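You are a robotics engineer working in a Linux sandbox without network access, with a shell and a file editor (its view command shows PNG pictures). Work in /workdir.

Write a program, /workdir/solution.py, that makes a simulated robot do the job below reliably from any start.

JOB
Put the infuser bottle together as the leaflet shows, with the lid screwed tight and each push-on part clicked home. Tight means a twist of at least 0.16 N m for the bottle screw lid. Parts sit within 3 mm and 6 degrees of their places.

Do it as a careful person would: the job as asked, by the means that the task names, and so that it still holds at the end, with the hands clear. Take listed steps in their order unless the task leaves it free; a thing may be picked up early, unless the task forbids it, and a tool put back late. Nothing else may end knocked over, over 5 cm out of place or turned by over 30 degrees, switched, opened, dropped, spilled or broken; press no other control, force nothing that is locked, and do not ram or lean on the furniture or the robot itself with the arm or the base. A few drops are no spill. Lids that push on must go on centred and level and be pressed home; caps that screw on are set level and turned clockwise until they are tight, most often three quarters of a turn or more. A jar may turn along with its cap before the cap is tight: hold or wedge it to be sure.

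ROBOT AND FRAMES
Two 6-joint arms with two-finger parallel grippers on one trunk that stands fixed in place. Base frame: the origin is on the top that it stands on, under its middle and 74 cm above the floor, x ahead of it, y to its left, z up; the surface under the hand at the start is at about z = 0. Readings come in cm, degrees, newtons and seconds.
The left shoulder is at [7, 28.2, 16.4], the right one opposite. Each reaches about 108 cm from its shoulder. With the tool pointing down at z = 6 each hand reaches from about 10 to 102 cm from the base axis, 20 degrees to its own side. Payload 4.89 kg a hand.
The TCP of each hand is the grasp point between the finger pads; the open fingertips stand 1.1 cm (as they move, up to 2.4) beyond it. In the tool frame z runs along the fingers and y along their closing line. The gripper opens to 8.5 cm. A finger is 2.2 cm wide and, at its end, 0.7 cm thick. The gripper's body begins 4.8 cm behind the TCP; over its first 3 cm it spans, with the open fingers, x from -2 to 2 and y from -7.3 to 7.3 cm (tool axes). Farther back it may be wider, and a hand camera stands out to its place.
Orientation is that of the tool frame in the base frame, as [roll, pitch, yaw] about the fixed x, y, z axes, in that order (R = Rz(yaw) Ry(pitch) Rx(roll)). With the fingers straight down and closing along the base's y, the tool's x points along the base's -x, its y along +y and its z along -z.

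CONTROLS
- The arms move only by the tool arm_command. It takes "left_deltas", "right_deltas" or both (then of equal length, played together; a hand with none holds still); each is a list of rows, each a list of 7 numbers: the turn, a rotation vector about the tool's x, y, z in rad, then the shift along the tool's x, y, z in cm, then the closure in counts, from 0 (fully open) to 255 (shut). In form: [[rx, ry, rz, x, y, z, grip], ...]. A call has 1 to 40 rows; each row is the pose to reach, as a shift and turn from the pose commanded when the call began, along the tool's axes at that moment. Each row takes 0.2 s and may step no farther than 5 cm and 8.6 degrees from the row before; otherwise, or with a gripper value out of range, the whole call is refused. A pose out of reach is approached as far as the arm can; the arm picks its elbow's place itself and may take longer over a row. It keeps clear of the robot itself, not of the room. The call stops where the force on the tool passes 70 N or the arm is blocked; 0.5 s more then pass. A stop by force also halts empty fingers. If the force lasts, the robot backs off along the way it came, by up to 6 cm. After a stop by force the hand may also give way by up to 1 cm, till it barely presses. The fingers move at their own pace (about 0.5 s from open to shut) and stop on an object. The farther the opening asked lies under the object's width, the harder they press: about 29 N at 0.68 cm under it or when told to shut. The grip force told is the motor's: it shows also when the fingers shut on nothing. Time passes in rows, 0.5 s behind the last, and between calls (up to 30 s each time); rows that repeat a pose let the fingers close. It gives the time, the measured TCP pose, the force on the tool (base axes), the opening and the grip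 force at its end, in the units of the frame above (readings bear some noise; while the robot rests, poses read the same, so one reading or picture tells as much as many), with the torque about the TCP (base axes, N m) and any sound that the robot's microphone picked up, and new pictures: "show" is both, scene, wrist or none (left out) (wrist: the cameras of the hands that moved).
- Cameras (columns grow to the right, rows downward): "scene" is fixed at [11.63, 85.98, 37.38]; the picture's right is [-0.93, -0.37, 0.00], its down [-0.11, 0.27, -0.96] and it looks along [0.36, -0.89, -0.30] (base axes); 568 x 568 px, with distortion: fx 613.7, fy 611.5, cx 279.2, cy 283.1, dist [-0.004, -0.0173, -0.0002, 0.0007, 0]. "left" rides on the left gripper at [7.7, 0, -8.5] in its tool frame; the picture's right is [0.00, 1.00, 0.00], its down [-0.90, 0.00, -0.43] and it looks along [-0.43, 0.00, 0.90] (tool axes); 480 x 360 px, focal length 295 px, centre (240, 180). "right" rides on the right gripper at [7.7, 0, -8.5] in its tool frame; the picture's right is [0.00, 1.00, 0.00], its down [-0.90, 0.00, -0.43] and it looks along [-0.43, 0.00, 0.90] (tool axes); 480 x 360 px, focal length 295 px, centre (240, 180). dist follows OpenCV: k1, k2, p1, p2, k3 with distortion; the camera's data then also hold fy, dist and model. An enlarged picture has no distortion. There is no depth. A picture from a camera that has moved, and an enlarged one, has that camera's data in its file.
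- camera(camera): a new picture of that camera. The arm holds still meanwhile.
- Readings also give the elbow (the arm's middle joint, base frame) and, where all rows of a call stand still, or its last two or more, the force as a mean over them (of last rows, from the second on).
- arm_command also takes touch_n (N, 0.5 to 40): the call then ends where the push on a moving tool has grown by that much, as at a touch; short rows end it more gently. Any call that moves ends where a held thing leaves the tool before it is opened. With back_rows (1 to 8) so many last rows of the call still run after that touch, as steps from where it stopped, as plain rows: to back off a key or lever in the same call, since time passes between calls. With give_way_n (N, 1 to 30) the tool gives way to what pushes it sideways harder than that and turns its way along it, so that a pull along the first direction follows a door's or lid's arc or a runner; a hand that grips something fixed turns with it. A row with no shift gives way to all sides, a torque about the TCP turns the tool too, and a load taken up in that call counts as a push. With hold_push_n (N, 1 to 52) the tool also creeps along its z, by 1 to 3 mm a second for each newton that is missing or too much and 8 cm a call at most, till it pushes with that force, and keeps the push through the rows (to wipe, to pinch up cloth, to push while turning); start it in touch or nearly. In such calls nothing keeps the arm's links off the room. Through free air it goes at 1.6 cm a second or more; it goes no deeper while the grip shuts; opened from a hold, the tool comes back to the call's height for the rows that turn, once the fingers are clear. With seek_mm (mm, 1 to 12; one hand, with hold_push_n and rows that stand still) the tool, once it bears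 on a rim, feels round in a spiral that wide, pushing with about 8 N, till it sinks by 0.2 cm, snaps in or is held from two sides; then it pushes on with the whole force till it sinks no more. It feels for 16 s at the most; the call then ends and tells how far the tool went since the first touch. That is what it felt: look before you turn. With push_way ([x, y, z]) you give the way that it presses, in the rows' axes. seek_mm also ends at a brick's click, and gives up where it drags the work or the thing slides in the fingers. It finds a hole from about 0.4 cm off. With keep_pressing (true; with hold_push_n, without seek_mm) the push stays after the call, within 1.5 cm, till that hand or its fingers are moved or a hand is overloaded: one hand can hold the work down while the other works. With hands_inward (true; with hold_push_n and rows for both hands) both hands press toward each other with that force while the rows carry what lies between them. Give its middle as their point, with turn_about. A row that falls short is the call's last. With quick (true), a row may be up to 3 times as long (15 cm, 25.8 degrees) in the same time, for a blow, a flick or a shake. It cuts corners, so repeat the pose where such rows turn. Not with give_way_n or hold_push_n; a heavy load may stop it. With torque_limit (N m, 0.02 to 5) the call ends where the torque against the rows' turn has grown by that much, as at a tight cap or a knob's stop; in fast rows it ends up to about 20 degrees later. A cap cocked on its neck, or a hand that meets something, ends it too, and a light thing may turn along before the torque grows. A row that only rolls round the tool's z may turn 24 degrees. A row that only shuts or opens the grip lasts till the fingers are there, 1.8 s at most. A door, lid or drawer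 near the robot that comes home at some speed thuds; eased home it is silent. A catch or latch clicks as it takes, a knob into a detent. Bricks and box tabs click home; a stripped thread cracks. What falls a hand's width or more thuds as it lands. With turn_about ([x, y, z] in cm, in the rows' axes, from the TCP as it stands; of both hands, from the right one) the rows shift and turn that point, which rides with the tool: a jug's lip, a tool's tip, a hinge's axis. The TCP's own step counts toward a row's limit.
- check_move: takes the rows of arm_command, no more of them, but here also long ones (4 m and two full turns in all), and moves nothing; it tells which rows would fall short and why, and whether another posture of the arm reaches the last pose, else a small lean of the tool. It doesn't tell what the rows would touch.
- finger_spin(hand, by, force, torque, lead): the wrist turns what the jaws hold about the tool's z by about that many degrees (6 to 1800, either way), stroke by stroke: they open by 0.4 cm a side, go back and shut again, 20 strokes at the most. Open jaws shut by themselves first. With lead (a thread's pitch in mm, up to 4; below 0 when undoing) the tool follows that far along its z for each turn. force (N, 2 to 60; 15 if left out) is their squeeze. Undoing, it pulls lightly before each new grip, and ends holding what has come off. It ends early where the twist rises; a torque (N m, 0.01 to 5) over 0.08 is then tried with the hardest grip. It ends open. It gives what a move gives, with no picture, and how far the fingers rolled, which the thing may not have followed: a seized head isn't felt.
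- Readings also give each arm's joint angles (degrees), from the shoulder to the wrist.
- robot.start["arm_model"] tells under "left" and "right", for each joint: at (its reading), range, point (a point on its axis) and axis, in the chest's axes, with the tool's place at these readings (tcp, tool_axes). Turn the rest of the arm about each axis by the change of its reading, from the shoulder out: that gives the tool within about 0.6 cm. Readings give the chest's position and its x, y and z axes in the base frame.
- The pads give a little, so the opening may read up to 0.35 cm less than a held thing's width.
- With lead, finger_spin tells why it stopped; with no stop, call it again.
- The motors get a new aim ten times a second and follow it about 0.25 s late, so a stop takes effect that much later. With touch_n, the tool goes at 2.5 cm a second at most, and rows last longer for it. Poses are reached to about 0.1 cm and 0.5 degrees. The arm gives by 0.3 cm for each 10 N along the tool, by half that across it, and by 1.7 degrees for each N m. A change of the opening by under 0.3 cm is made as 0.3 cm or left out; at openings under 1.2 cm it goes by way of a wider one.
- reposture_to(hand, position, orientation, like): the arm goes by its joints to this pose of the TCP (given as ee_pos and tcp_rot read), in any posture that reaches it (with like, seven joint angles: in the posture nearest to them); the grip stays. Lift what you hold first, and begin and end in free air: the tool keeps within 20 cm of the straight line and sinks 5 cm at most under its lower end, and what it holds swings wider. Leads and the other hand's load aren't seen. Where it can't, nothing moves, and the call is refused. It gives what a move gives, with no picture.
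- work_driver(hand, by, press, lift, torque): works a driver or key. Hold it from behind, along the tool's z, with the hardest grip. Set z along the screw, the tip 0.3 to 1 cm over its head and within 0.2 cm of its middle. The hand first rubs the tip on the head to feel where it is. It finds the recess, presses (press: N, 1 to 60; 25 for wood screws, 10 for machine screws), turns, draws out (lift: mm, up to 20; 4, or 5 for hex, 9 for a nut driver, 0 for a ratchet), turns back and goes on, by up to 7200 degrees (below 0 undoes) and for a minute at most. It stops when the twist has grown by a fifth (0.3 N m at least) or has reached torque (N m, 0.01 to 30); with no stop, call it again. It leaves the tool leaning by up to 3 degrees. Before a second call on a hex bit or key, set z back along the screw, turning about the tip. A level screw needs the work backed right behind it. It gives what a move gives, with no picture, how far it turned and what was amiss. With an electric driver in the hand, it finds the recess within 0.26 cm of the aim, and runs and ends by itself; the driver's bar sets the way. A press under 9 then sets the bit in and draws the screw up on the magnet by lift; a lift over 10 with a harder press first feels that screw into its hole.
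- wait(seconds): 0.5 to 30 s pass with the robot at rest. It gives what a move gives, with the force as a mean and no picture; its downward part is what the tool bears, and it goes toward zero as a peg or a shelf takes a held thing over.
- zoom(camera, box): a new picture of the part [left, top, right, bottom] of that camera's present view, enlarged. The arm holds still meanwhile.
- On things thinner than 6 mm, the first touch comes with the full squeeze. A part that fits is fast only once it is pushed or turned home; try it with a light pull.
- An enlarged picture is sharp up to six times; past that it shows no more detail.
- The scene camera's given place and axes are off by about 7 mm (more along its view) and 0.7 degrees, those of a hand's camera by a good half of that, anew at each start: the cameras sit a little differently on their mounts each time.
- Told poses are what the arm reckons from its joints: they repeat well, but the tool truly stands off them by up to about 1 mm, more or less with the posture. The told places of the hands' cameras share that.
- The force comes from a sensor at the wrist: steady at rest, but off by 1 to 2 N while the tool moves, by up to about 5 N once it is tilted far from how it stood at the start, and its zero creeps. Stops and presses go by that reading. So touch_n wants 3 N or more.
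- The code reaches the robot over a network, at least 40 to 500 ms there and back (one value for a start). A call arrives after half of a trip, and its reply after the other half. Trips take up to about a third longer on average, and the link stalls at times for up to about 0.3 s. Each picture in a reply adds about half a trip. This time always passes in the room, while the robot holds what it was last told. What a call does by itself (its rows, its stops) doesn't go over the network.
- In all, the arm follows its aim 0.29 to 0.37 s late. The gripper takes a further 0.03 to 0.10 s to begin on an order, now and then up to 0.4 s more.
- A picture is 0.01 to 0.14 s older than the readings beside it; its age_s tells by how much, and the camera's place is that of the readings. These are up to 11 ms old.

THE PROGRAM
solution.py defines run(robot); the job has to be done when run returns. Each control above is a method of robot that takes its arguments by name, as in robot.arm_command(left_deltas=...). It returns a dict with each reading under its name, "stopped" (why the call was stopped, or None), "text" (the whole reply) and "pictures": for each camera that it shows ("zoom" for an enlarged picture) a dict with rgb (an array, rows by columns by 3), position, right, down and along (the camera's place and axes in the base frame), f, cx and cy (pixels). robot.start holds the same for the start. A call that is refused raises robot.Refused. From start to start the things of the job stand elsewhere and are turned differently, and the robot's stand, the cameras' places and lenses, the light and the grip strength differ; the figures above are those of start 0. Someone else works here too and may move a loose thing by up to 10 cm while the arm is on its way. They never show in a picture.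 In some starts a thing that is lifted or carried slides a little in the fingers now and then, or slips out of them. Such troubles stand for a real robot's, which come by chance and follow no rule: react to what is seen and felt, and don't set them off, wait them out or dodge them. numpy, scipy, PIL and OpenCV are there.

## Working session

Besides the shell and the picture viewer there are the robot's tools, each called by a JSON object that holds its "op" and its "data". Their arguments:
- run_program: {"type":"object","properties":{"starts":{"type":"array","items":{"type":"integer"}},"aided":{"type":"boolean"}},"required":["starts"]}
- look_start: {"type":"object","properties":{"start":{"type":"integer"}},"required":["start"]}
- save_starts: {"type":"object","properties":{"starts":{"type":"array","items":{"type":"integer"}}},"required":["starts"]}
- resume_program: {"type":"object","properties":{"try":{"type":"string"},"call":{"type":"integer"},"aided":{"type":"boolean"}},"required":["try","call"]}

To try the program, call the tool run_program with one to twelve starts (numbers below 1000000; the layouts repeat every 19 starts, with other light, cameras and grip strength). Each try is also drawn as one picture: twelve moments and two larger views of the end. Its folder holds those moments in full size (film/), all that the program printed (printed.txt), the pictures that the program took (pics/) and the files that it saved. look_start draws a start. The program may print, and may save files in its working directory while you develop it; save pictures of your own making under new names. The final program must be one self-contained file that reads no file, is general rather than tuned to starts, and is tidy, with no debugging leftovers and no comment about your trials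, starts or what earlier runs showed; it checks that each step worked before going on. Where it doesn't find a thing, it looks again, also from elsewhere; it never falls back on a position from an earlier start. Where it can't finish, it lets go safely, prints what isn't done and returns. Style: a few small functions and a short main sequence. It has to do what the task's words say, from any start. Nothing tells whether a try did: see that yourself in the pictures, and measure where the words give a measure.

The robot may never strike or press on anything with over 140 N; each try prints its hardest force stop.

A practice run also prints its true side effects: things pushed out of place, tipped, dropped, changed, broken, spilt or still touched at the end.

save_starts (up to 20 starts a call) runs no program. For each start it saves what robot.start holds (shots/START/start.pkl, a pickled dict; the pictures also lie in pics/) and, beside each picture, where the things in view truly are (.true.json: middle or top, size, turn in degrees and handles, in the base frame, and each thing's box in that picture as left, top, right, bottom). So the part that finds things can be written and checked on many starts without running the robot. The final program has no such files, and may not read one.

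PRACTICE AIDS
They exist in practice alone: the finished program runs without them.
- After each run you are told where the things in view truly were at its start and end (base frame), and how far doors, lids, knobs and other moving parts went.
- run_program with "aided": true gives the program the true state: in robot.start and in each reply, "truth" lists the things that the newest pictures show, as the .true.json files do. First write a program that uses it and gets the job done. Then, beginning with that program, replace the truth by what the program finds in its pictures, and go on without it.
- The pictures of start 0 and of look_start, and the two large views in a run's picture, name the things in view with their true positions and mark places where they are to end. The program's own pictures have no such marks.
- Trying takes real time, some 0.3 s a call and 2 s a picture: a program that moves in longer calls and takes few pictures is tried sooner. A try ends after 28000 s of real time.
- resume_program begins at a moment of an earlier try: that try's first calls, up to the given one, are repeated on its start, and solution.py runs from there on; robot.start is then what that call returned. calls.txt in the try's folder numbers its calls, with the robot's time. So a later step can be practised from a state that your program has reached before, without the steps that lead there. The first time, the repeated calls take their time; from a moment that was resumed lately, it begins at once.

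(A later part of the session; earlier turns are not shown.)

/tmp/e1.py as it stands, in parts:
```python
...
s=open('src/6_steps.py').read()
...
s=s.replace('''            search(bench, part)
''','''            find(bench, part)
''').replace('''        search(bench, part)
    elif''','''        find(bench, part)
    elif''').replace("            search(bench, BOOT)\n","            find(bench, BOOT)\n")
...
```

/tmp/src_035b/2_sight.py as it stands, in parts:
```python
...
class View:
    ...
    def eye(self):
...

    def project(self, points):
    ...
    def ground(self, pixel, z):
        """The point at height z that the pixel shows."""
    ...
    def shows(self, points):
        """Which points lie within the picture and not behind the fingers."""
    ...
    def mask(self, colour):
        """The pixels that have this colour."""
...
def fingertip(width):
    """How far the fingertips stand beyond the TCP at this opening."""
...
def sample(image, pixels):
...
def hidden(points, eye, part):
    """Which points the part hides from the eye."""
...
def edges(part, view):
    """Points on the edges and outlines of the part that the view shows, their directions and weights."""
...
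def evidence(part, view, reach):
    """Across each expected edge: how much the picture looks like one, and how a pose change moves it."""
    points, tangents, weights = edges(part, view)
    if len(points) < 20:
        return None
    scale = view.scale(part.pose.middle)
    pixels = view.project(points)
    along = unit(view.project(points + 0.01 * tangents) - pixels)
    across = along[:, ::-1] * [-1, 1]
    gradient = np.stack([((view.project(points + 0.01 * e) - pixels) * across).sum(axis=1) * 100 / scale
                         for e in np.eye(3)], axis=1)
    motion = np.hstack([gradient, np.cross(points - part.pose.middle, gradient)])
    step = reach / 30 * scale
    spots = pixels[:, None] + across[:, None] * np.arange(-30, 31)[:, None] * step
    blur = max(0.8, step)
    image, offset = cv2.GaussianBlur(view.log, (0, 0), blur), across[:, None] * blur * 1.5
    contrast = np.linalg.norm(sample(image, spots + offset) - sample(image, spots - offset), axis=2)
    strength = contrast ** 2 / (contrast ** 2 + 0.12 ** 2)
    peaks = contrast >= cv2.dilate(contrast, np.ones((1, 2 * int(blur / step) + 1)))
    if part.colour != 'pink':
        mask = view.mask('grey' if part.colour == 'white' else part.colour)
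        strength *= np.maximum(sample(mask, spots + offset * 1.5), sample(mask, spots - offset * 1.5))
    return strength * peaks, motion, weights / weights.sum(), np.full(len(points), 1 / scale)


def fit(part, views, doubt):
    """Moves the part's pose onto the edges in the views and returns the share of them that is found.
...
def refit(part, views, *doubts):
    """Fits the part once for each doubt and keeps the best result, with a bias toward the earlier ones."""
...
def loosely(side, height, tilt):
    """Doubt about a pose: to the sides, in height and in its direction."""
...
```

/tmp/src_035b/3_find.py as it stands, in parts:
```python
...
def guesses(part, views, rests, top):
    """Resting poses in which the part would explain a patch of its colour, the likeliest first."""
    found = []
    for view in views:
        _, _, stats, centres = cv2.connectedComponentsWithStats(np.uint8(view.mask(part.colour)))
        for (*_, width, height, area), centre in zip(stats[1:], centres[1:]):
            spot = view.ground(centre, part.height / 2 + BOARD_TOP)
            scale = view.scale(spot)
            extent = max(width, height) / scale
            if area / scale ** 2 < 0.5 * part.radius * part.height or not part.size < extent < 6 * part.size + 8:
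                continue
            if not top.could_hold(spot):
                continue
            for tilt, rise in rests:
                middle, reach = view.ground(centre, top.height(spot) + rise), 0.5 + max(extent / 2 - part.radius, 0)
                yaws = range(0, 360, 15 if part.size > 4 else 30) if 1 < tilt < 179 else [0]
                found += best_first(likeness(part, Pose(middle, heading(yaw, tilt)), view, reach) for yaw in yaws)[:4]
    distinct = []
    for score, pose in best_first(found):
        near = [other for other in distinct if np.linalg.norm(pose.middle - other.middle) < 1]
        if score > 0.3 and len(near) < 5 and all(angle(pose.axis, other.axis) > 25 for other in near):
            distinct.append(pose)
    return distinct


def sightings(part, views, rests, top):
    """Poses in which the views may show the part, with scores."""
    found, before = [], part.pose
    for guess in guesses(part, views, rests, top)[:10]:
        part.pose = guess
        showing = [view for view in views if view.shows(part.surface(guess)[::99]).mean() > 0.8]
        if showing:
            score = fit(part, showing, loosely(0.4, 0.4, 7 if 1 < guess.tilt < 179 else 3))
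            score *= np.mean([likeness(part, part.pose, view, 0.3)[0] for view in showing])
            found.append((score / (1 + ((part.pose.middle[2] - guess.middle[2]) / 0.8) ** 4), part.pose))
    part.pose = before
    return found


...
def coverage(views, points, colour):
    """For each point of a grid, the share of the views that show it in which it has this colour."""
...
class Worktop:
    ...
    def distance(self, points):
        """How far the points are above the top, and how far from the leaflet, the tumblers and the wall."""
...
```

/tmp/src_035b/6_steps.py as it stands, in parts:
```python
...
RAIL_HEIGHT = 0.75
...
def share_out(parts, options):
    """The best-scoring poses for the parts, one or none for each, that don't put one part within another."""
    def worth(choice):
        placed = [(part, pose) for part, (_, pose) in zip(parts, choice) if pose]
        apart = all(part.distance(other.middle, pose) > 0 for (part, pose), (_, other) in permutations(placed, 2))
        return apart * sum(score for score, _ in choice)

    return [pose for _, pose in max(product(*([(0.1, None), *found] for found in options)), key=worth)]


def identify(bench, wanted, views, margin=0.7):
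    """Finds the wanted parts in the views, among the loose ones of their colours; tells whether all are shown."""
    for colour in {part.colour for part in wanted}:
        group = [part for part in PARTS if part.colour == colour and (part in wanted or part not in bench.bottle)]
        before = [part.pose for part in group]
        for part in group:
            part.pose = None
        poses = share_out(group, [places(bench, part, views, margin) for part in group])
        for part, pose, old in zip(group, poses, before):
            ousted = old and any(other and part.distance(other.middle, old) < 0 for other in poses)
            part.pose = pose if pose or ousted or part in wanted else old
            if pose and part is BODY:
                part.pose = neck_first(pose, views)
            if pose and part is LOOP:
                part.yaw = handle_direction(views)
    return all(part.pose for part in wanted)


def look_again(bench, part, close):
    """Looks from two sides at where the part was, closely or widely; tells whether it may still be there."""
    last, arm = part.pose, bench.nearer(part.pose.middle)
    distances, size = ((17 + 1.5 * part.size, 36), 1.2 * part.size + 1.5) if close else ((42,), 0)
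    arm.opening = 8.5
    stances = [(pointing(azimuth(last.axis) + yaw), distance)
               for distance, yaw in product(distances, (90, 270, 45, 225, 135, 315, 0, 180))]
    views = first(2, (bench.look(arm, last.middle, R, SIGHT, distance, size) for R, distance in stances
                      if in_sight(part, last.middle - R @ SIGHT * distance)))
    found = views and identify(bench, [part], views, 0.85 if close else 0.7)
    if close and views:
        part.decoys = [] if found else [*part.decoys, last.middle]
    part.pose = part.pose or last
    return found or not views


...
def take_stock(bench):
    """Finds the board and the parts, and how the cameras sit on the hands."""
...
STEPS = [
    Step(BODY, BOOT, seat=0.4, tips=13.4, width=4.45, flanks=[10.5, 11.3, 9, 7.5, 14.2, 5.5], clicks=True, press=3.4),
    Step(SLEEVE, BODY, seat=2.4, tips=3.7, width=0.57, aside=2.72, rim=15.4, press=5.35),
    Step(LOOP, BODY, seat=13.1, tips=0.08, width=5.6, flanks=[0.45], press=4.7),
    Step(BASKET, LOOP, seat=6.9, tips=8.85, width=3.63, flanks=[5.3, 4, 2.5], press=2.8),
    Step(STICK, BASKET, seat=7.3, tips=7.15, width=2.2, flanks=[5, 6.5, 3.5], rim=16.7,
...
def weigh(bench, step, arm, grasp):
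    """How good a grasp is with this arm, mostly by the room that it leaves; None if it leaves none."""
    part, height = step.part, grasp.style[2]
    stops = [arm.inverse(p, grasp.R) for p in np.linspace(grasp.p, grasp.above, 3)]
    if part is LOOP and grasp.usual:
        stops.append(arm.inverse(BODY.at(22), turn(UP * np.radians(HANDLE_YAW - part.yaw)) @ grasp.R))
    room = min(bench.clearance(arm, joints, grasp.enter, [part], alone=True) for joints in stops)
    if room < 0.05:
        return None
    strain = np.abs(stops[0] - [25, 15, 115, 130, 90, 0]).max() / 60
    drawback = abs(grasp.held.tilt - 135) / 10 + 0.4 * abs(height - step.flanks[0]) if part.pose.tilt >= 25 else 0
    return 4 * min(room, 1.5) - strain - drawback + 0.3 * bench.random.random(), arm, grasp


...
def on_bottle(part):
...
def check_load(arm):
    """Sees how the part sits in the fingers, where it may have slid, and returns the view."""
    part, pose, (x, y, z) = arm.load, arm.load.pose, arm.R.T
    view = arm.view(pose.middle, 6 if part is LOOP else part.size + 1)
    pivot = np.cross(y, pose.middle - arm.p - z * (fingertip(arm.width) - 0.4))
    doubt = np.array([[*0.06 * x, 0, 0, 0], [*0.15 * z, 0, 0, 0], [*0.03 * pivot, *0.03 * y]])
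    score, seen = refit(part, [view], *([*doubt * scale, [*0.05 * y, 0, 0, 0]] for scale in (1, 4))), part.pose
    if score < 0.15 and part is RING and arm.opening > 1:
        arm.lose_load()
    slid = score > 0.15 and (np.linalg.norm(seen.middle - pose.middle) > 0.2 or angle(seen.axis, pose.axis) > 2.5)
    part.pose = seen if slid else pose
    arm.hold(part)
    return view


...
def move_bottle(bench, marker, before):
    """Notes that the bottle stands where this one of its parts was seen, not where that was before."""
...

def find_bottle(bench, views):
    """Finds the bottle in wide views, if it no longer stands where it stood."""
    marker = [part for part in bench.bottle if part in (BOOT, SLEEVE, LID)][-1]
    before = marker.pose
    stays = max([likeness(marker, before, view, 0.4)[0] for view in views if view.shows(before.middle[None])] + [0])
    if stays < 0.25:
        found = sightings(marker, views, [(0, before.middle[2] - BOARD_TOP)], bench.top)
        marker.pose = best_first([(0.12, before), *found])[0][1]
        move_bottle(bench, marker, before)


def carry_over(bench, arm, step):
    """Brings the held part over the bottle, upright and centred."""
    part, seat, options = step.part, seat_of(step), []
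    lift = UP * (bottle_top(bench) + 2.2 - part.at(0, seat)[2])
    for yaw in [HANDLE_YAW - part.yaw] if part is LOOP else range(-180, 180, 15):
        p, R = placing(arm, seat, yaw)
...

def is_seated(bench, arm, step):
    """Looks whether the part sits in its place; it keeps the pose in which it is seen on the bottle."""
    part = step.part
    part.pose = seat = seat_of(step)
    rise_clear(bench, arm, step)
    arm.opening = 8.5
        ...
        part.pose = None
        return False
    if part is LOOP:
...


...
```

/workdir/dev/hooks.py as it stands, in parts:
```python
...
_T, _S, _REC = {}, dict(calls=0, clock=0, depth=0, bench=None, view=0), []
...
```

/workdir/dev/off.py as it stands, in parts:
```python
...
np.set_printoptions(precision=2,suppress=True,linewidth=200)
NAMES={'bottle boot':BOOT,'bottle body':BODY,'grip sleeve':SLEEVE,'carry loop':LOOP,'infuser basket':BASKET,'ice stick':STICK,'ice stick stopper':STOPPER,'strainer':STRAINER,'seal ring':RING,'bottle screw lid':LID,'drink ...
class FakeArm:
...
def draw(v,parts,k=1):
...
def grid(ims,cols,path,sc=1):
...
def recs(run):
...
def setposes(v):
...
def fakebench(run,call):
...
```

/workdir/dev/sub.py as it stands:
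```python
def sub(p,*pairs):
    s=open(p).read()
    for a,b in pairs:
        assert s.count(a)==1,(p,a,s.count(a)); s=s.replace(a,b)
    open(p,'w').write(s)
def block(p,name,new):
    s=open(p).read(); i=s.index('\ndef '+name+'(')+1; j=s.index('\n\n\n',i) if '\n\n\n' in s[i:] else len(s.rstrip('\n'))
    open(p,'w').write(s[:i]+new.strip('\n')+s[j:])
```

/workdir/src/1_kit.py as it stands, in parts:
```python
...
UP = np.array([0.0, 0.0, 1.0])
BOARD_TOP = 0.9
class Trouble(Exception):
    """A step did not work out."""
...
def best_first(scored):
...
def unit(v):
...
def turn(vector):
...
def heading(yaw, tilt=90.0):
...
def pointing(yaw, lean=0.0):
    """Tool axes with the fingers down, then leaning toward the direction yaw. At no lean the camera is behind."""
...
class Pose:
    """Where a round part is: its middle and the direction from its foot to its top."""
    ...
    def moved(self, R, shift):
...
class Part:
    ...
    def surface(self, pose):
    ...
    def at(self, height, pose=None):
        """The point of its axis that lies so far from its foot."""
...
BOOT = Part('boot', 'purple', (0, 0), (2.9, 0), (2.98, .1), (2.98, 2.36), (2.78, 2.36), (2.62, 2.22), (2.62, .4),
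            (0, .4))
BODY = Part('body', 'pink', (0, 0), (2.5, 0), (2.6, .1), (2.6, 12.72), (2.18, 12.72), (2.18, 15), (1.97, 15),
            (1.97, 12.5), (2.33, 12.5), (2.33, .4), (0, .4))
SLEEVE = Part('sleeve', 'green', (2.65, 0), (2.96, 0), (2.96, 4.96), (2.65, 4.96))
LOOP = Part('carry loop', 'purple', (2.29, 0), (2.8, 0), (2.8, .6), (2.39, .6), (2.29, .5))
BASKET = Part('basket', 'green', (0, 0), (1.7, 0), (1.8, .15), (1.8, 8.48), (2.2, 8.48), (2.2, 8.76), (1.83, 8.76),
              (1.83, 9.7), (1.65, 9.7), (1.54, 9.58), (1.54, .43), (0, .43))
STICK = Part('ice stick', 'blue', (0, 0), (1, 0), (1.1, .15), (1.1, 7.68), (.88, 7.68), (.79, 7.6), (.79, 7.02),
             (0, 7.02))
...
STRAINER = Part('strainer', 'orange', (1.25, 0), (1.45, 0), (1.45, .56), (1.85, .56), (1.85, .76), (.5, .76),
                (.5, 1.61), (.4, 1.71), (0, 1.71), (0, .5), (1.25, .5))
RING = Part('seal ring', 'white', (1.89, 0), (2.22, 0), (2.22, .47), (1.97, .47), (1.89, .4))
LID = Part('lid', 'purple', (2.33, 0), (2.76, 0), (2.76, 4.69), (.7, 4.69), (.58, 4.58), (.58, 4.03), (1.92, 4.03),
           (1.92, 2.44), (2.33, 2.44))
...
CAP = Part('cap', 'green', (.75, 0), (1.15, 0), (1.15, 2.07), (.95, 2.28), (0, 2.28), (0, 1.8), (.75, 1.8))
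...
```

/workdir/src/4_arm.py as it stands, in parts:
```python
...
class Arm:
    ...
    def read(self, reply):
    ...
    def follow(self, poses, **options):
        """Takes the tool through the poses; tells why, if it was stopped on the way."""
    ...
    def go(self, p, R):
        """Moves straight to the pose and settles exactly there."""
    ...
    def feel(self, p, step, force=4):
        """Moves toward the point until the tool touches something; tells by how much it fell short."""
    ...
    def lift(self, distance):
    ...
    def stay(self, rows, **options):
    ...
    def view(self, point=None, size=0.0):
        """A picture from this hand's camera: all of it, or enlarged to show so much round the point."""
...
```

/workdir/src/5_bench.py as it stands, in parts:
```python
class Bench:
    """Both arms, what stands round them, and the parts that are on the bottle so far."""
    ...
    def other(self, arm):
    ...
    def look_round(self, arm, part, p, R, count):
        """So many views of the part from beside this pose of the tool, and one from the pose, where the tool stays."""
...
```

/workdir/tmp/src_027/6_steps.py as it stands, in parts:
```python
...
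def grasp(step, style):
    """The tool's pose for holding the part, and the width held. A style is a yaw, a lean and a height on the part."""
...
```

```bash
cd /workdir; cat > tmp/t3.py <<'E'
exec(open('/workdir/dev/off.py').read())
rows=[]; ims=[]
for run in sorted(glob.glob('/workdir/runs/03[45]*')):
    run=run.split('/')[-1]; V=recs(run); k=0
    for n,v in sorted(V.items()):
        if v.part is BODY and v.who=='approach' and n+1 in V and V[n+1].who=='approach' and k<2:
            k+=1; vs=[v,V[n+1]]
            setposes(v); p0=BODY.pose; refit(BODY,vs,loosely(.4,.3,6)); s=fit(BODY,vs[-1:],loosely(.03,.03,.3)); s2=fit(BODY,vs,loosely(.1,.1,2))
            P=BODY.surface(BODY.pose)[::11]; cov=[sample(x.mask('pink'),x.project(P[x.shows(P)])[None]).mean() for x in vs]
            t=v.d['truth']['body']
            rows.append([s,s2,*cov,p0.tilt,*(BODY.pose.middle-t['centre']),BODY.pose.tilt-t['tilt']])
            if s<0.25 and len(ims)<12: ims+=[draw(x,[BODY]) for x in vs]
rows=np.array(rows); print(rows[np.argsort(rows[:,0])][:10]); print(np.percentile(rows,[0,10,50,90,100],axis=0)); grid(ims,4,'/workdir/tmp/a.png',0.8)
E
time python tmp/t3.py
```

```text
[[   0.19    0.17    1.      0.82    0.     -0.03    0.04    0.19 -178.75]
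 [   0.21    0.3     0.9     0.93    0.21    0.1     0.04    0.04    1.69]
 [   0.23    0.29    0.9     0.72    0.31    0.04   -0.05    0.05    0.91]
 [   0.23    0.29    0.81    0.97    0.24    0.19   -0.01   -0.51    1.05]
 [   0.24    0.28    0.85    0.93    0.     -0.05    0.01    0.09    0.1 ]
 [   0.25    0.31    0.83    0.81    0.27   -0.03    0.02    0.06    0.08]
 [   0.27    0.33    0.95    0.94    0.      0.09   -0.1     0.05    0.92]
 [   0.27    0.35    0.81    0.94    0.      0.      0.04    0.1     0.34]
 [   0.28    0.33    0.98    0.83    0.22   -0.02   -0.01    0.13    0.65]
 [   0.28    0.35    0.86    0.8     0.12    0.08    0.12    0.02    1.29]]
[[   0.19    0.17    0.73    0.58    0.     -0.12   -0.57   -0.51 -178.75]
 [   0.24    0.29    0.79    0.81    0.     -0.05   -0.1    -0.08   -1.34]
 [   0.32    0.34    0.91    0.9     0.33    0.      0.      0.03    0.13]
 [   0.4     0.4     0.97    0.94   90.31    0.1     0.06    0.09    0.89]
 [   0.49    0.51    1.      0.97   92.04    0.41    0.25    0.22    1.69]]
real	1m40.643s
user	1m50.356s
sys	0m2.741s
```

View /workdir/tmp/a.png

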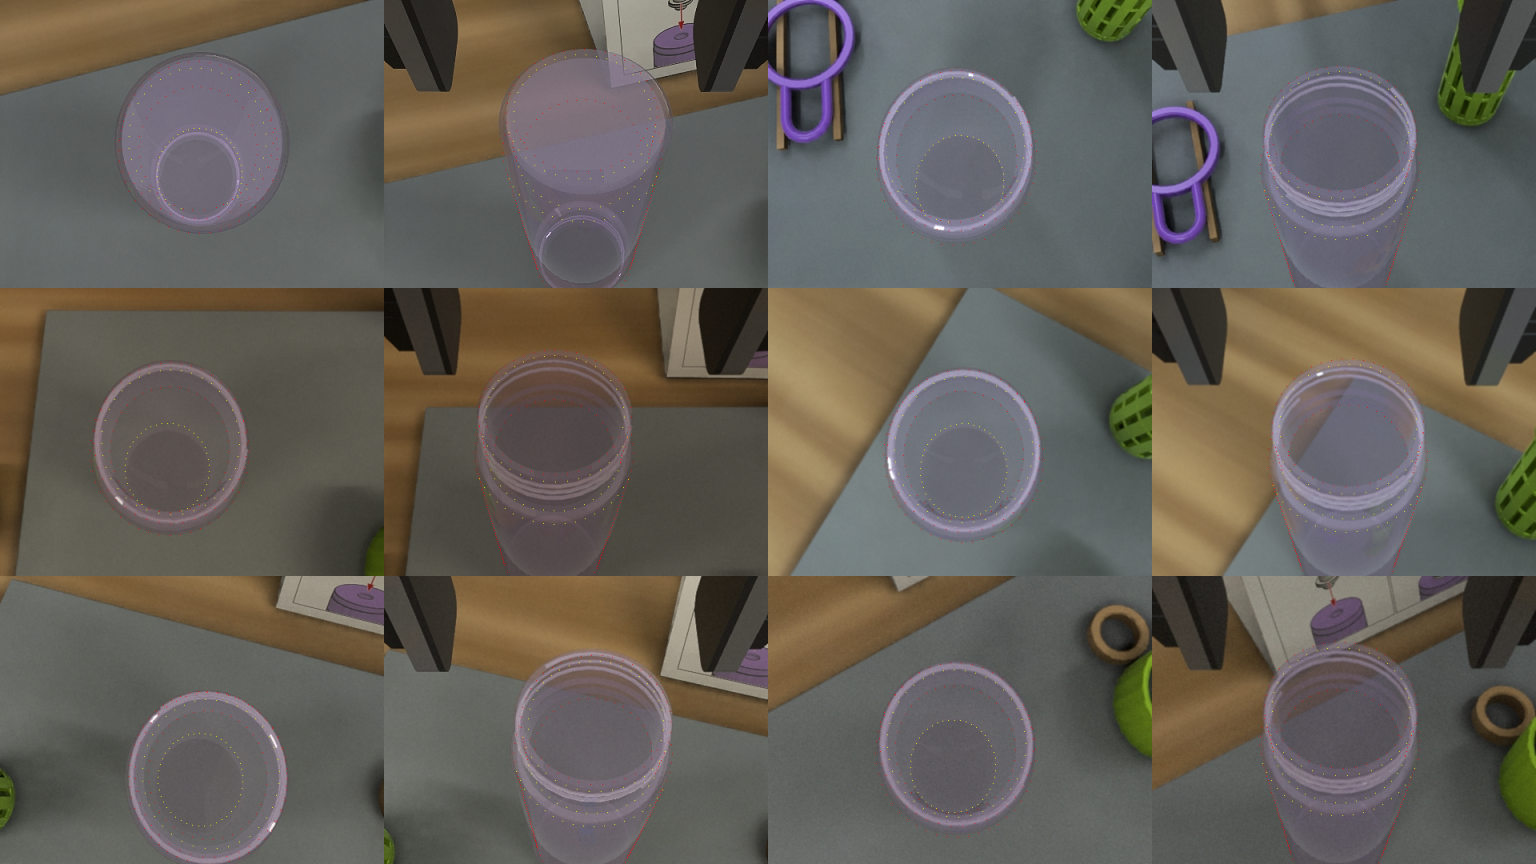

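```bash
cd /workdir; python - <<'E'
exec(open('dev/sub.py').read())
sub('src/2_sight.py',("strength = contrast ** 2 / (contrast ** 2 + 0.12 ** 2)","strength = contrast ** 2 / (contrast ** 2 + (0.085 if part is BODY else 0.12) ** 2)"))
sub('src/3_find.py',
("spot = view.ground(centre, part.height / 2 + BOARD_TOP)","spot = view.ground(centre, BOARD_TOP + rests[0][1])"),
('''def sightings(part, views, rests, top):
    """Poses in which the views may show the part, with scores."""''','''def sightings(part, views, rests, top, close):
    """Poses in which the close or wide views may show the part, with scores."""'''),
("loosely(0.4, 0.4, 7 if 1 < guess.tilt < 179 else 3))","loosely(0.4, 0.4, 7 if close or 1 < guess.tilt < 179 else 3))"),
('''            found.append((score / (1 +''','''            if part in (LID, CAP) and guess.tilt > 179:
                score *= 1.3  # the hollow adds faint edges, which lower the share that is found
            found.append((score / (1 +'''))
p='src/6_steps.py'
block(p,'places','''
def places(bench, part, views, close):
    """The likeliest poses of the part in the views, with scores; in doubt, it stands."""
    standing, *lying = [rest for rest in part.rests if rest[0] < 179 or part not in (SLEEVE, LOOP, RING)]
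    kinds = [([standing], 1), (lying, 0.85 if close else 0.7)]
    if part in (LOOP, STRAINER, RING):
        kinds.append(([(0, standing[1] + RAIL_HEIGHT)], 1))
    found = [(score * weight * 0.5 ** sum(np.linalg.norm(pose.middle - decoy) < 2 for decoy in part.decoys), pose)
             for rests, weight in kinds if rests for score, pose in sightings(part, views, rests, bench.top, close)]
    taken = [other for other in bench.bottle if other.pose and other.colour == part.colour]
    distinct = []
    for score, pose in best_first(found):
        if all(other.distance(pose.middle) > 0 for other in taken):
            if all(part.distance(pose.middle, other) > 0 for _, other in distinct):
                distinct.append((score, pose))
    return [(0.12 if close else 0.06, None), *distinct[:4]]
''')
sub(p,('''"""The likeliest poses of the part in the views, with scores; in doubt, it stands."""''','''"""The likeliest poses of the part in the views, None among them, with scores; in doubt, it stands."""'''),
("max(product(*([(0.1, None), *found] for found in options)), key=worth)]","max(product(*options), key=worth)]"),
("def identify(bench, wanted, views, margin=0.7):","def identify(bench, wanted, views, close=False):"),
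("places(bench, part, views, margin) for","places(bench, part, views, close) for"),
("identify(bench, [part], views, 0.85 if close else 0.7)","identify(bench, [part], views, close)"),
("    return 4 * min(room, 1.5) - strain - drawback + 0.3 * bench.random.random(), arm, grasp",
 "    across = max(0, -arm.sign * grasp.p[1]) / 10\n    return 4 * min(room, 1.5) - strain - drawback - across + 0.3 * bench.random.random(), arm, grasp"),
('''    doubt = np.array([[*0.06 * x, 0, 0, 0], [*0.15 * z, 0, 0, 0], [*0.03 * pivot, *0.03 * y]])
    score, seen = refit(part, [view], *([*doubt * scale, [*0.05 * y, 0, 0, 0]] for scale in (1, 4))), part.pose
''','''    doubt = np.array([[*0.06 * x, 0, 0, 0], [*0.05 * y, 0, 0, 0], [*0.15 * z, 0, 0, 0], [*0.03 * pivot, *0.03 * y]])
    scales = np.array([[1, 1, 1, 1], [1, 1, 4, 1], [4, 1, 4, 4]])
    score, seen = refit(part, [view], *(doubt * scales[..., None])), part.pose
'''))
block(p,'find_bottle','''
def find_bottle(bench, views):
    """Finds the bottle in wide views, in case it was moved: where its colours stack up, and then by its edges."""
    markers = [part for part in bench.bottle if part in (BOOT, SLEEVE, STRAINER, LID)]
    x, y = np.meshgrid(*[np.arange(-50, 51) * 0.3] * 2)
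    shifts = np.dstack([x, y, 0 * x])
    votes = sum(cv2.GaussianBlur(coverage(views, part.pose.middle + shifts, part.colour), (0, 0), part.radius / 0.5)
                for part in markers)
    shift = shifts.reshape(-1, 3)[np.argmax(votes * (1 - np.hypot(x, y) / 60))]
    marker, before = markers[-1], markers[-1].pose
    marker.pose = before.moved(np.eye(3), shift)
    fit(marker, views, loosely(0.6, 0.1, 0))
    if np.linalg.norm(marker.pose.middle - before.middle) < 0.7:
        marker.pose = before
    move_bottle(bench, marker, before)
''')
E
cat > tmp/t3.py <<'E'
exec(open('/workdir/dev/off.py').read())
import os
rng=np.random.default_rng(1)
for run in sorted(glob.glob('/workdir/runs/035*')):
    run=run.split('/')[-1]; V=recs(run); 
    if run.endswith('49'): continue
    b=fakebench(run,min(int(f[6:-4]) for f in os.listdir('/workdir/runs/'+run) if f.startswith('state'))); out=[]
    for n,v in sorted(V.items()):
        if v.f<300 and np.linalg.norm(v.p-[39,33,33])<1 and all(n+k in V and V[n+k].f<300 for k in range(8)):
            vs=[V[n+k] for k in range(8)]; T={}
            for x in vs: T.update(x.d['truth'])
            if T['boot']['tilt']>3: continue
            setposes(v); c=np.array(T['boot']['centre'])
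            b.bottle=[BOOT]+[s.part for s in STEPS if s.part.name in T and np.linalg.norm((T[s.part.name]['centre']-c)[:2])<2 and s.part.pose is not None and on_bottle(s.part)]
            if n==0: 
                for x in vs: x.arm.eye,x.arm.lens=V[max(k for k in V if V[k].d['side']==x.d['side'])].arm.eye,V[max(k for k in V if V[k].d['side']==x.d['side'])].arm.lens
                BOOT.pose=Pose(c)
            sh=heading(rng.uniform(0,360))*rng.choice([0,3,6,10]); sh[2]=0
            for p in b.bottle: p.pose=Pose(p.pose.middle+sh)
            find_bottle(b,vs); out.append(f'{len(b.bottle)}:{np.linalg.norm(sh):.0f}>{np.linalg.norm((BOOT.pose.middle-c)[:2]):.1f}')
    print(run,*out,flush=True)
E
time python tmp/t3.py
```

```text
035_start39 1:10>0.1 1:10>0.1 2:0>1.9 5:3>0.3 6:3>3.3 7:3>2.6 9:10>2.1
035_start40 1:10>0.0 3:3>0.3 6:10>2.2 7:10>0.3 9:0>9.5 10:6>0.4
035_start41 1:3>0.0 2:3>17.8 4:3>18.2 7:0>17.3 8:6>0.5 8:6>0.5 10:0>0.7
035_start42 1:3>0.1 1:0>0.1 1:3>0.0 6:6>22.9 7:6>3.2 8:6>1.3 9:3>1.8 10:6>0.4
035_start43 1:10>0.1 2:3>15.7 3:6>0.2 6:6>15.3 8:6>1.4 9:10>0.2
035_start44 1:10>0.1 3:0>0.2 3:3>0.1 5:0>0.3 8:10>0.1 8:10>0.1 8:10>1.6 8:0>0.2 8:3>1.6 8:10>0.1 8:6>1.5 8:6>1.5 8:10>0.1 9:0>0.2 9:10>0.3
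035_start45 1:3>0.1 3:3>15.0 3:6>15.0 5:3>15.0 7:10>2.6 7:6>0.4 7:10>0.3 9:3>1.6 9:0>1.6 11:0>0.3
035_start48 1:3>0.0 3:6>11.7 3:0>10.8 5:6>10.9 6:3>11.6 6:3>10.9 8:6>0.2 10:6>0.3
035_start51 1:6>0.1 5:3>23.6 6:6>23.3 8:10>0.2 9:6>1.1 9:0>0.4 9:0>2.5 9:10>1.9 9:3>1.9 9:10>2.0
035_start54 1:0>0.0 2:3>0.1 3:6>0.1 4:3>2.8 9:10>0.3
035_start56 1:3>0.0 2:3>2.7 5:0>1.6 6:0>2.0 7:6>1.3 11:3>0.5
real	1m46.055s
user	2m7.883s
sys	0m3.162s
```

```bash
cd /workdir; python - <<'E'
exec(open('dev/sub.py').read())
p='src/6_steps.py'
block(p,'find_bottle','''
def find_bottle(bench, views):
    """Finds the bottle in wide views, in case it was moved: where its parts' colours fill their surfaces best."""
    shifts = np.array([(x, y, 0) for x, y in product(np.arange(-32, 33) * 0.4, repeat=2)])
    votes = np.zeros(len(shifts))
    for view, part in product(views, {BOOT, SLEEVE, LOOP, STRAINER, LID} & {*bench.bottle}):
        points = part.surface(part.pose)[::41]
        for other in bench.bottle:
            points = points[~hidden(points, view.eye, other) | (other is BODY)]
        if len(points):
            found = sample(view.mask(part.colour), view.project(points[:, None] + shifts))
            votes += (found - 0.3).sum(axis=0) * view.shows(part.pose.middle + shifts)
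    far = np.linalg.norm(shifts, axis=1) > 0.9
    if votes[far].max() > max(1.15 * votes[~far].max(), 0):
        move_bottle(bench, shifts[np.argmax(votes)])
''')
block(p,'move_bottle','''
def move_bottle(bench, shift):
    for part in bench.bottle:
        part.pose = Pose(part.pose.middle + shift * [1, 1, 0])
''')
block(p,'locate_bottle','''
def locate_bottle(bench, guide, views):
    """Sees exactly where the bottle stands, by one of its parts."""
    before = guide.pose
    refit(guide, views, loosely(0.12, 0.05, 0), loosely(0.5, 0.05, 0))
    score = fit(guide, views, loosely(0.06, 0.05, 0))
    seen, guide.pose = guide.pose, before
    if score < 0.2:
        raise Trouble('the bottle is not where it was')
    move_bottle(bench, seen.middle - before.middle)
''')
E
time python tmp/t3.py
```

```text
035_start39 1:10>0.1 1:10>0.1 2:0>0.2 5:3>0.4 6:3>0.5 7:3>0.2 9:10>0.2
035_start40 1:10>0.1 3:3>0.4 6:10>0.3 7:10>0.3 9:0>0.2 10:6>0.3
035_start41 1:3>0.2 2:3>14.4 4:3>0.1 7:0>0.4 8:6>0.2 8:6>0.1 10:0>0.7
035_start42 1:3>0.2 1:0>0.1 1:3>0.1 6:6>0.2 7:6>0.2 8:6>0.4 9:3>0.2 10:6>0.3
035_start43 1:10>0.4 2:3>15.1 3:6>0.2 6:6>0.2 8:6>0.1 9:10>0.2
035_start44 1:10>20.2 3:0>0.2 3:3>0.2 5:0>0.3 8:10>0.2 8:10>0.3 8:10>0.1 8:0>0.2 8:3>0.2 8:10>0.3 8:6>0.4 8:6>0.1 8:10>0.1 9:0>0.2 9:10>0.2
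035_start45 1:3>14.1 3:3>0.1 3:6>15.3 5:3>0.4 7:10>0.3 7:6>0.4 7:10>0.3 9:3>0.3 9:0>0.1 11:0>0.3
035_start48 1:3>0.1 3:6>11.3 3:0>0.1 5:6>0.1 6:3>0.5 6:3>0.4 8:6>0.2 10:6>0.3
035_start51 1:6>0.4 5:3>0.1 6:6>0.3 8:10>0.4 9:6>0.2 9:0>0.4 9:0>0.2 9:10>0.1 9:3>0.2 9:10>0.4
035_start54 1:0>0.0 2:3>0.3 3:6>0.3 4:3>0.3 9:10>0.2
035_start56 1:3>0.3 2:3>0.1 5:0>0.3 6:0>0.3 7:6>0.5 11:3>0.3
real	1m49.022s
user	1m48.738s
sys	0m3.654s
```

```bash
cd /workdir; python - <<'E'
exec(open('dev/sub.py').read())
p='src/6_steps.py'
sub(p,('''    far = np.linalg.norm(shifts, axis=1) > 0.9
''','''    for other in (SLEEVE, BASKET, LID):
        if other.pose and not on_bottle(other):
            votes[other.distance(BOOT.pose.middle + shifts) < BOOT.radius] = 0
    far = np.linalg.norm(shifts, axis=1) > 0.9
'''),
("        if other.pose and not on_bottle(other):","        if other.pose and other not in bench.bottle:"))
E
sed -i 's/            if n==0: /            if n==0: \n                for q in PARTS[1:]:\n                    if q.name in T: q.pose=Pose(T[q.name]["centre"])/' tmp/t3.py; sed -i "s/for run in sorted(glob.glob('\/workdir\/runs\/035\*'))/for run in sorted(glob.glob('\/workdir\/runs\/035_start4[13458]'))/" tmp/t3.py; time python tmp/t3.py
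cat > tmp/t5.py <<'E'
exec(open('/workdir/dev/off.py').read())
for run in sorted(glob.glob('/workdir/runs/03[45]*')):
    run=run.split('/')[-1]; V=recs(run)
    for n,v in sorted(V.items()):
        if v.part is STICK and v.who=='is_seated' and n+1 in V and V[n+1].who=='is_seated':
            vs=[v,V[n+1]]; setposes(v); T=vs[1].d['truth']
            a=fit(BASKET,vs,loosely(.12,.05,0)); STICK.pose=Pose([*BASKET.pose.middle[:2],STICK.pose.middle[2]])
            fit(STICK,vs,loosely(.2,.05,0)); b=fit(STICK,vs,loosely(.06,.05,0))
            print(run,'%.2f %.2f'%(a,b),(STICK.pose.middle-BASKET.pose.middle)[:2],'true',np.subtract(T['ice stick']['centre'],T['basket']['centre'])[:2],'vs boot',np.subtract(T['ice stick']['centre'],T['boot']['centre'])[:2],T['basket']['tilt'])
E
python tmp/t5.py
```

```text
035_start41 1:10>0.4 2:10>0.3 4:0>0.2 7:3>0.2 8:3>0.1 8:3>0.4 10:10>0.1
035_start43 1:10>0.1 2:3>0.3 3:10>0.4 6:10>0.3 8:0>0.1 9:6>0.2
035_start44 1:3>0.2 3:3>0.2 3:3>0.2 5:0>0.3 8:6>0.3 8:6>0.3 8:0>0.2 8:3>0.3 8:0>0.2 8:3>0.1 8:6>0.1 8:6>0.1 8:6>0.3 9:3>0.2 9:6>0.2
035_start45 1:10>0.4 3:3>0.2 3:6>0.2 5:6>0.4 7:6>0.2 7:10>0.2 7:10>0.3 9:0>0.1 9:3>0.2 11:0>0.3
035_start48 1:10>0.1 3:10>0.5 3:10>0.3 5:0>0.3 6:3>0.2 6:10>0.4 8:6>0.3 10:6>0.1
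034_start1 0.48 0.36 [ 0.   -0.01] true [0. 0.] vs boot [0.  0.1] 0
034_start10 0.48 0.33 [ 0.01 -0.04] true [0. 0.] vs boot [-0.1  0. ] 0
034_start22 0.44 0.33 [0.08 0.04] true [0.1 0. ] vs boot [0.1 0.1] 0
034_start26 0.45 0.35 [ 0.29 -0.35] true [ 0.3 -0.3] vs boot [ 0.3 -0.3] 0
034_start28 0.46 0.38 [-0.03  0.05] true [0. 0.] vs boot [-0.1  0. ] 0
034_start32 0.44 0.40 [0.14 0.05] true [0.1 0.1] vs boot [0.2 0.1] 0
034_start34 0.56 0.44 [-0.02 -0.05] true [0. 0.] vs boot [0. 0.] 0
034_start35 0.47 0.44 [-0.12 -0.05] true [-0.1 -0.1] vs boot [-0.1 -0.1] 0
034_start36 0.52 0.48 [ 0.03 -0.01] true [-0.1  0. ] vs boot [-0.1 -0.1] 0
034_start6 0.47 0.37 [0.01 0.04] true [0.  0.1] vs boot [0. 0.] 0
035_start39 0.48 0.39 [-0.02  0.02] true [0. 0.] vs boot [0. 0.] 0
035_start40 0.52 0.37 [ 0.05 -0.  ] true [0.1 0. ] vs boot [ 0.  -0.1] 0
035_start41 0.47 0.41 [-0.09 -0.42] true [-0.1 -0.4] vs boot [-0.1 -0.6] 0
035_start42 0.43 0.54 [ 0.08 -0.04] true [ 0.  -0.1] vs boot [ 0.  -0.2] 0
035_start43 0.46 0.39 [0.09 0.04] true [0.1 0. ] vs boot [0. 0.] 0
035_start44 0.50 0.32 [ 0.05 -0.16] true [ 0.1 -0.1] vs boot [ 0.1 -0.1] 0
035_start45 0.44 0.44 [ 0.03 -0.1 ] true [ 0.  -0.1] vs boot [ 0.  -0.1] 0
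035_start48 0.51 0.42 [-0.06  0.05] true [-0.1  0. ] vs boot [-0.1  0.1] 0
035_start51 0.47 0.38 [0.02 0.01] true [0.1 0. ] vs boot [0.1 0. ] 0
035_start54 0.44 0.39 [ 0.03 -0.01] true [0. 0.] vs boot [ 0.1 -0.1] 0
035_start56 0.46 0.39 [0.04 0.03] true [0. 0.] vs boot [0.1 0. ] 0
real	1m10.816s
user	1m9.552s
sys	0m3.446s
```

```bash
cd /workdir; cat > dev/x_centre.py <<'E'

def _measure(bench, arm):
    arm.go(np.array([*arm.p[:2], 23.5]), arm.R); arm.opening = 8.5
    views = bench.look_round(arm, STICK, np.array([*BASKET.pose.middle[:2], 23.5]), arm.R, 1)
    fit(BASKET, views, loosely(.12, .05, 0)); STICK.pose = Pose([*BASKET.pose.middle[:2], 12.04])
    fit(STICK, views, loosely(.2, .05, 0)); fit(STICK, views, loosely(.06, .05, 0))
    off = (STICK.pose.middle - BASKET.pose.middle) * [1, 1, 0]
    print('off', off, _T['ice stick']['centre'], _T['basket']['centre'], _T['boot']['centre'])
    return off
def _run0(robot):
    bench = Bench(robot); take_stock(bench)
    arm = bench.arms[1]; arm.go(arm.p, pointing(0))
    for k, force in enumerate((4, 4, 8, 8)):
        off = _measure(bench, arm)
        if np.linalg.norm(off) < 0.12: break
        e = unit(off) * min(np.linalg.norm(off) / 2, 0.14)
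        R = pointing(90)
        p = STICK.at(STICK.height) - off + e + UP * fingertip(0)
        arm.opening = 0
        arm.go(p + UP * 3, R)
        arm.feel(p - UP * 0.3, 0.15)
        arm.stay(4, hold_push_n=force)
        c = arm.p
        arm.follow([(c, turn(-UP * a) @ R) for a in np.radians(np.linspace(0, 180, 24)[1:])], hold_push_n=force)
        arm.lift(4)
        arm.go(arm.p, pointing(0))
    else: _measure(bench, arm)
E
ls runs/035_start41/state_458.pkl; python dev/lint.py; python dev/build.py runs/035_start41 458 dev/x_centre.py
```

```text
runs/035_start41/state_458.pkl
unused globals set()
unused attrs set()
1464 lines
1619 lines
```

{"op": "resume_program", "data": {"try": "035_start41", "call": 458, "aided": true}}

```text
start 41: the program ran to its end; ended at 766 s after 46 calls; force stops 0; side effects: none; picture: runs/036_start41/film.png
truly, at the start (base frame, cm): grip sleeve middle [20.6, -0.3, 3.4], turned 175.0 degrees; carry loop middle [19.0, 17.2, 2.0], turned -90.0 degrees; infuser basket middle [34.6, 24.3, 5.8], turned -124.0 degrees; ice stick middle [35.5, -10.8, 4.8], turned -114.0 degrees; seal ring middle [19.0, -23.0, 2.0], turned -90.0 degrees; bottle body middle [34.0, 5.3, 3.5], turned 0.0 degrees; ice stick stopper middle [35.4, -37.0, 1.9], turned 18.0 degrees; strainer middle [27.5, -23.0, 2.6], turned -90.0 degrees; bottle screw lid middle [38.6, -20.3, 3.3], turned -180.0 degrees; drinking spout middle [12.7, -23.1, 2.3], turned 66.0 degrees; spout cap middle [32.4, -30.3, 2.1], turned 125.0 degrees; bottle leaflet middle [54.3, -7.2, 13.3], turned -91.0 degrees; purple stock tumbler middle [58.0, -57.5, 4.5], turned 90.0 degrees; bottle work board middle [27.5, -11.0, 1.1], turned -90.0 degrees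; red stock tumbler middle [57.5, -66.0, 4.5], turned 90.0 degrees; bottle boot middle [23.5, -11.0, 2.1], turned -90.0 degrees
truly, at the end (base frame, cm): grip sleeve middle [23.5, -11.0, 5.8], turned 166.0 degrees; carry loop middle [23.5, -12.4, 14.4], turned -90.0 degrees; infuser basket middle [23.5, -11.1, 12.7], turned -178.0 degrees; ice stick middle [23.6, -11.0, 12.1], turned -78.0 degrees; seal ring middle [19.0, -23.0, 2.0], turned -90.0 degrees; bottle body middle [23.5, -11.0, 8.8], turned 3.0 degrees; ice stick stopper middle [35.4, -37.0, 1.9], turned 18.0 degrees; strainer middle [27.5, -23.0, 2.6], turned -90.0 degrees; bottle screw lid middle [38.6, -20.3, 3.3], turned -180.0 degrees; drinking spout middle [12.7, -23.1, 2.3], turned 66.0 degrees; spout cap middle [32.4, -30.3, 2.1], turned 125.0 degrees; bottle boot middle [23.5, -11.0, 2.1], turned -92.0 degrees; bottle work board middle [27.5, -11.0, 1.1], turned -90.0 degrees; blue stock tumbler middle [48.5, 42.5, 4.5], turned 90.0 degrees; green stock tumbler middle [57.0, 44.0, 4.5], turned 90.0 degrees; yellow stock tumbler middle [58.5, 35.5, 4.5], turned 90.0 degrees
off [-0.06 -0.45 -0.  ] [23.4, -11.5, 12.1] [23.5, -11.1, 12.7] [23.5, -10.9, 2.1]
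off [-0.04  0.24 -0.  ] [23.5, -10.8, 12.1] [23.5, -11.1, 12.7] [23.5, -11.0, 2.1]
off [ 0.1   0.06 -0.  ] [23.6, -11.0, 12.1] [23.5, -11.1, 12.7] [23.5, -11.0, 2.1]
```

```bash
cd /workdir; grep "hold_push\|touch_n" runs/036_start41/log.txt | cut -c1-150; python - <<'E'
exec(open('dev/sub.py').read())
sub('dev/x_centre.py',
("    for k, force in enumerate((4, 4, 8, 8)):","    for k, force in enumerate((4, 4, 4, 4, 4)):"),
("        if np.linalg.norm(off) < 0.12: break\n        e = unit(off) * min(np.linalg.norm(off) / 2, 0.14)\n        R = pointing(90)\n        p = STICK.at(STICK.height) - off + e + UP * fingertip(0)",
 "        goal = [0 * UP, heading(30) * .35, 0 * UP, heading(180) * .35, 0 * UP][k]; e = goal - off; print(' goal', goal)\n        R = pointing(0)\n        p = STICK.at(STICK.height) - off - e / 2 + UP * fingertip(0)"),
("arm.follow([(c, turn(-UP * a) @ R) for a in np.radians(np.linspace(0, 180, 24)[1:])], hold_push_n=force)",
 "arm.follow([(c + e * k, turn(UP * (1.5 - abs(3 * k - 1.5))) @ R) for k in np.linspace(0, 1, 25)[1:]], hold_push_n=force)"))
E
python dev/build.py runs/035_start41 458 dev/x_centre.py
```

```text
[470 713s]   r {'touch_n': 4} p [ 23.47 -11.15  18.24] tip 15.82 w 0.0 F [0.1, -0.5, 0.6] Mz 0.02 j6 -51.8 stopped in row 22 (right hand): the force o
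[471 715s]   r {'hold_push_n': 4} p [ 23.46 -11.19  18.21] tip 15.79 w 0.0 F [0.1, -0.3, 4.7] Mz 0.02 j6 -51.9  
[472 720s]   r {'hold_push_n': 4} p [ 23.48 -11.19  18.21] tip 15.79 w 0.0 F [0.6, -0.8, 4.6] Mz 0.03 j6 128.4  
[487 743s]   r {'touch_n': 4} p [ 23.51 -10.96  18.26] tip 15.84 w 0.0 F [0.6, -0.2, 0.7] Mz 0.03 j6 -51.6 stopped in row 23 (right hand): the force o
[488 745s]   r {'hold_push_n': 4} p [ 23.53 -10.95  18.24] tip 15.82 w 0.0 F [0.5, -0.1, 5.0] Mz 0.04 j6 -51.6  
[489 750s]   r {'hold_push_n': 4} p [ 23.51 -11.    18.24] tip 15.82 w 0.0 F [0.4, 0.2, 4.9] Mz 0.03 j6 128.5  
1618 lines
```

{"op": "resume_program", "data": {"try": "035_start41", "call": 458, "aided": true}}

```text
start 41: the program ran to its end; ended at 836 s after 99 calls; force stops 0; side effects: none; picture: runs/037_start41/film.png
truly, at the start (base frame, cm): grip sleeve middle [20.6, -0.3, 3.4], turned 175.0 degrees; carry loop middle [19.0, 17.2, 2.0], turned -90.0 degrees; infuser basket middle [34.6, 24.3, 5.8], turned -124.0 degrees; ice stick middle [35.5, -10.8, 4.8], turned -114.0 degrees; seal ring middle [19.0, -23.0, 2.0], turned -90.0 degrees; bottle body middle [34.0, 5.3, 3.5], turned 0.0 degrees; ice stick stopper middle [35.4, -37.0, 1.9], turned 18.0 degrees; strainer middle [27.5, -23.0, 2.6], turned -90.0 degrees; bottle screw lid middle [38.6, -20.3, 3.3], turned -180.0 degrees; drinking spout middle [12.7, -23.1, 2.3], turned 66.0 degrees; spout cap middle [32.4, -30.3, 2.1], turned 125.0 degrees; bottle leaflet middle [54.3, -7.2, 13.3], turned -91.0 degrees; purple stock tumbler middle [58.0, -57.5, 4.5], turned 90.0 degrees; bottle work board middle [27.5, -11.0, 1.1], turned -90.0 degrees; red stock tumbler middle [57.5, -66.0, 4.5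], turned 90.0 degrees; bottle boot middle [23.5, -11.0, 2.1], turned -90.0 degrees
truly, at the end (base frame, cm): grip sleeve middle [23.6, -10.9, 5.8], turned 168.0 degrees; carry loop middle [23.7, -12.3, 14.4], turned -88.0 degrees; infuser basket middle [23.6, -10.9, 12.7], turned -176.0 degrees; ice stick middle [23.5, -10.9, 12.1], turned -91.0 degrees; seal ring middle [19.0, -23.0, 2.0], turned -90.0 degrees; bottle body middle [23.6, -10.9, 8.8], turned 5.0 degrees; ice stick stopper middle [35.4, -37.0, 1.9], turned 18.0 degrees; strainer middle [27.5, -23.0, 2.6], turned -90.0 degrees; bottle screw lid middle [38.6, -20.3, 3.3], turned -180.0 degrees; drinking spout middle [12.7, -23.1, 2.3], turned 66.0 degrees; spout cap middle [32.4, -30.3, 2.1], turned 125.0 degrees; bottle boot middle [23.6, -10.9, 2.1], turned -90.0 degrees; bottle work board middle [27.5, -11.0, 1.1], turned -90.0 degrees; blue stock tumbler middle [48.5, 42.5, 4.5], turned 90.0 degrees; green stock tumbler middle [57.0, 44.0, 4.5], turned 90.0 degrees; yellow stock tumbler middle [58.5, 35.5, 4.5], turned 90.0 degrees
off [-0.07 -0.44 -0.  ] [23.4, -11.5, 12.1] [23.5, -11.1, 12.7] [23.5, -10.9, 2.1]
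 goal [0. 0. 0.]
off [-0.11 -0.13 -0.  ] [23.4, -11.1, 12.1] [23.6, -11.0, 12.7] [23.5, -10.9, 2.1]
 goal [0.3  0.17 0.  ]
off [ 0.19 -0.04 -0.  ] [23.7, -11.0, 12.1] [23.6, -11.0, 12.7] [23.6, -10.9, 2.1]
 goal [0. 0. 0.]
off [ 0.09 -0.03 -0.  ] [23.7, -11.0, 12.1] [23.6, -10.9, 12.7] [23.6, -10.9, 2.1]
 goal [-0.35  0.    0.  ]
off [-0.32 -0.05 -0.  ] [23.2, -11.0, 12.1] [23.6, -10.9, 12.7] [23.6, -10.9, 2.1]
 goal [0. 0. 0.]
off [-0.04 -0.02 -0.  ] [23.5, -10.9, 12.1] [23.6, -10.9, 12.7] [23.6, -10.9, 2.1]
```

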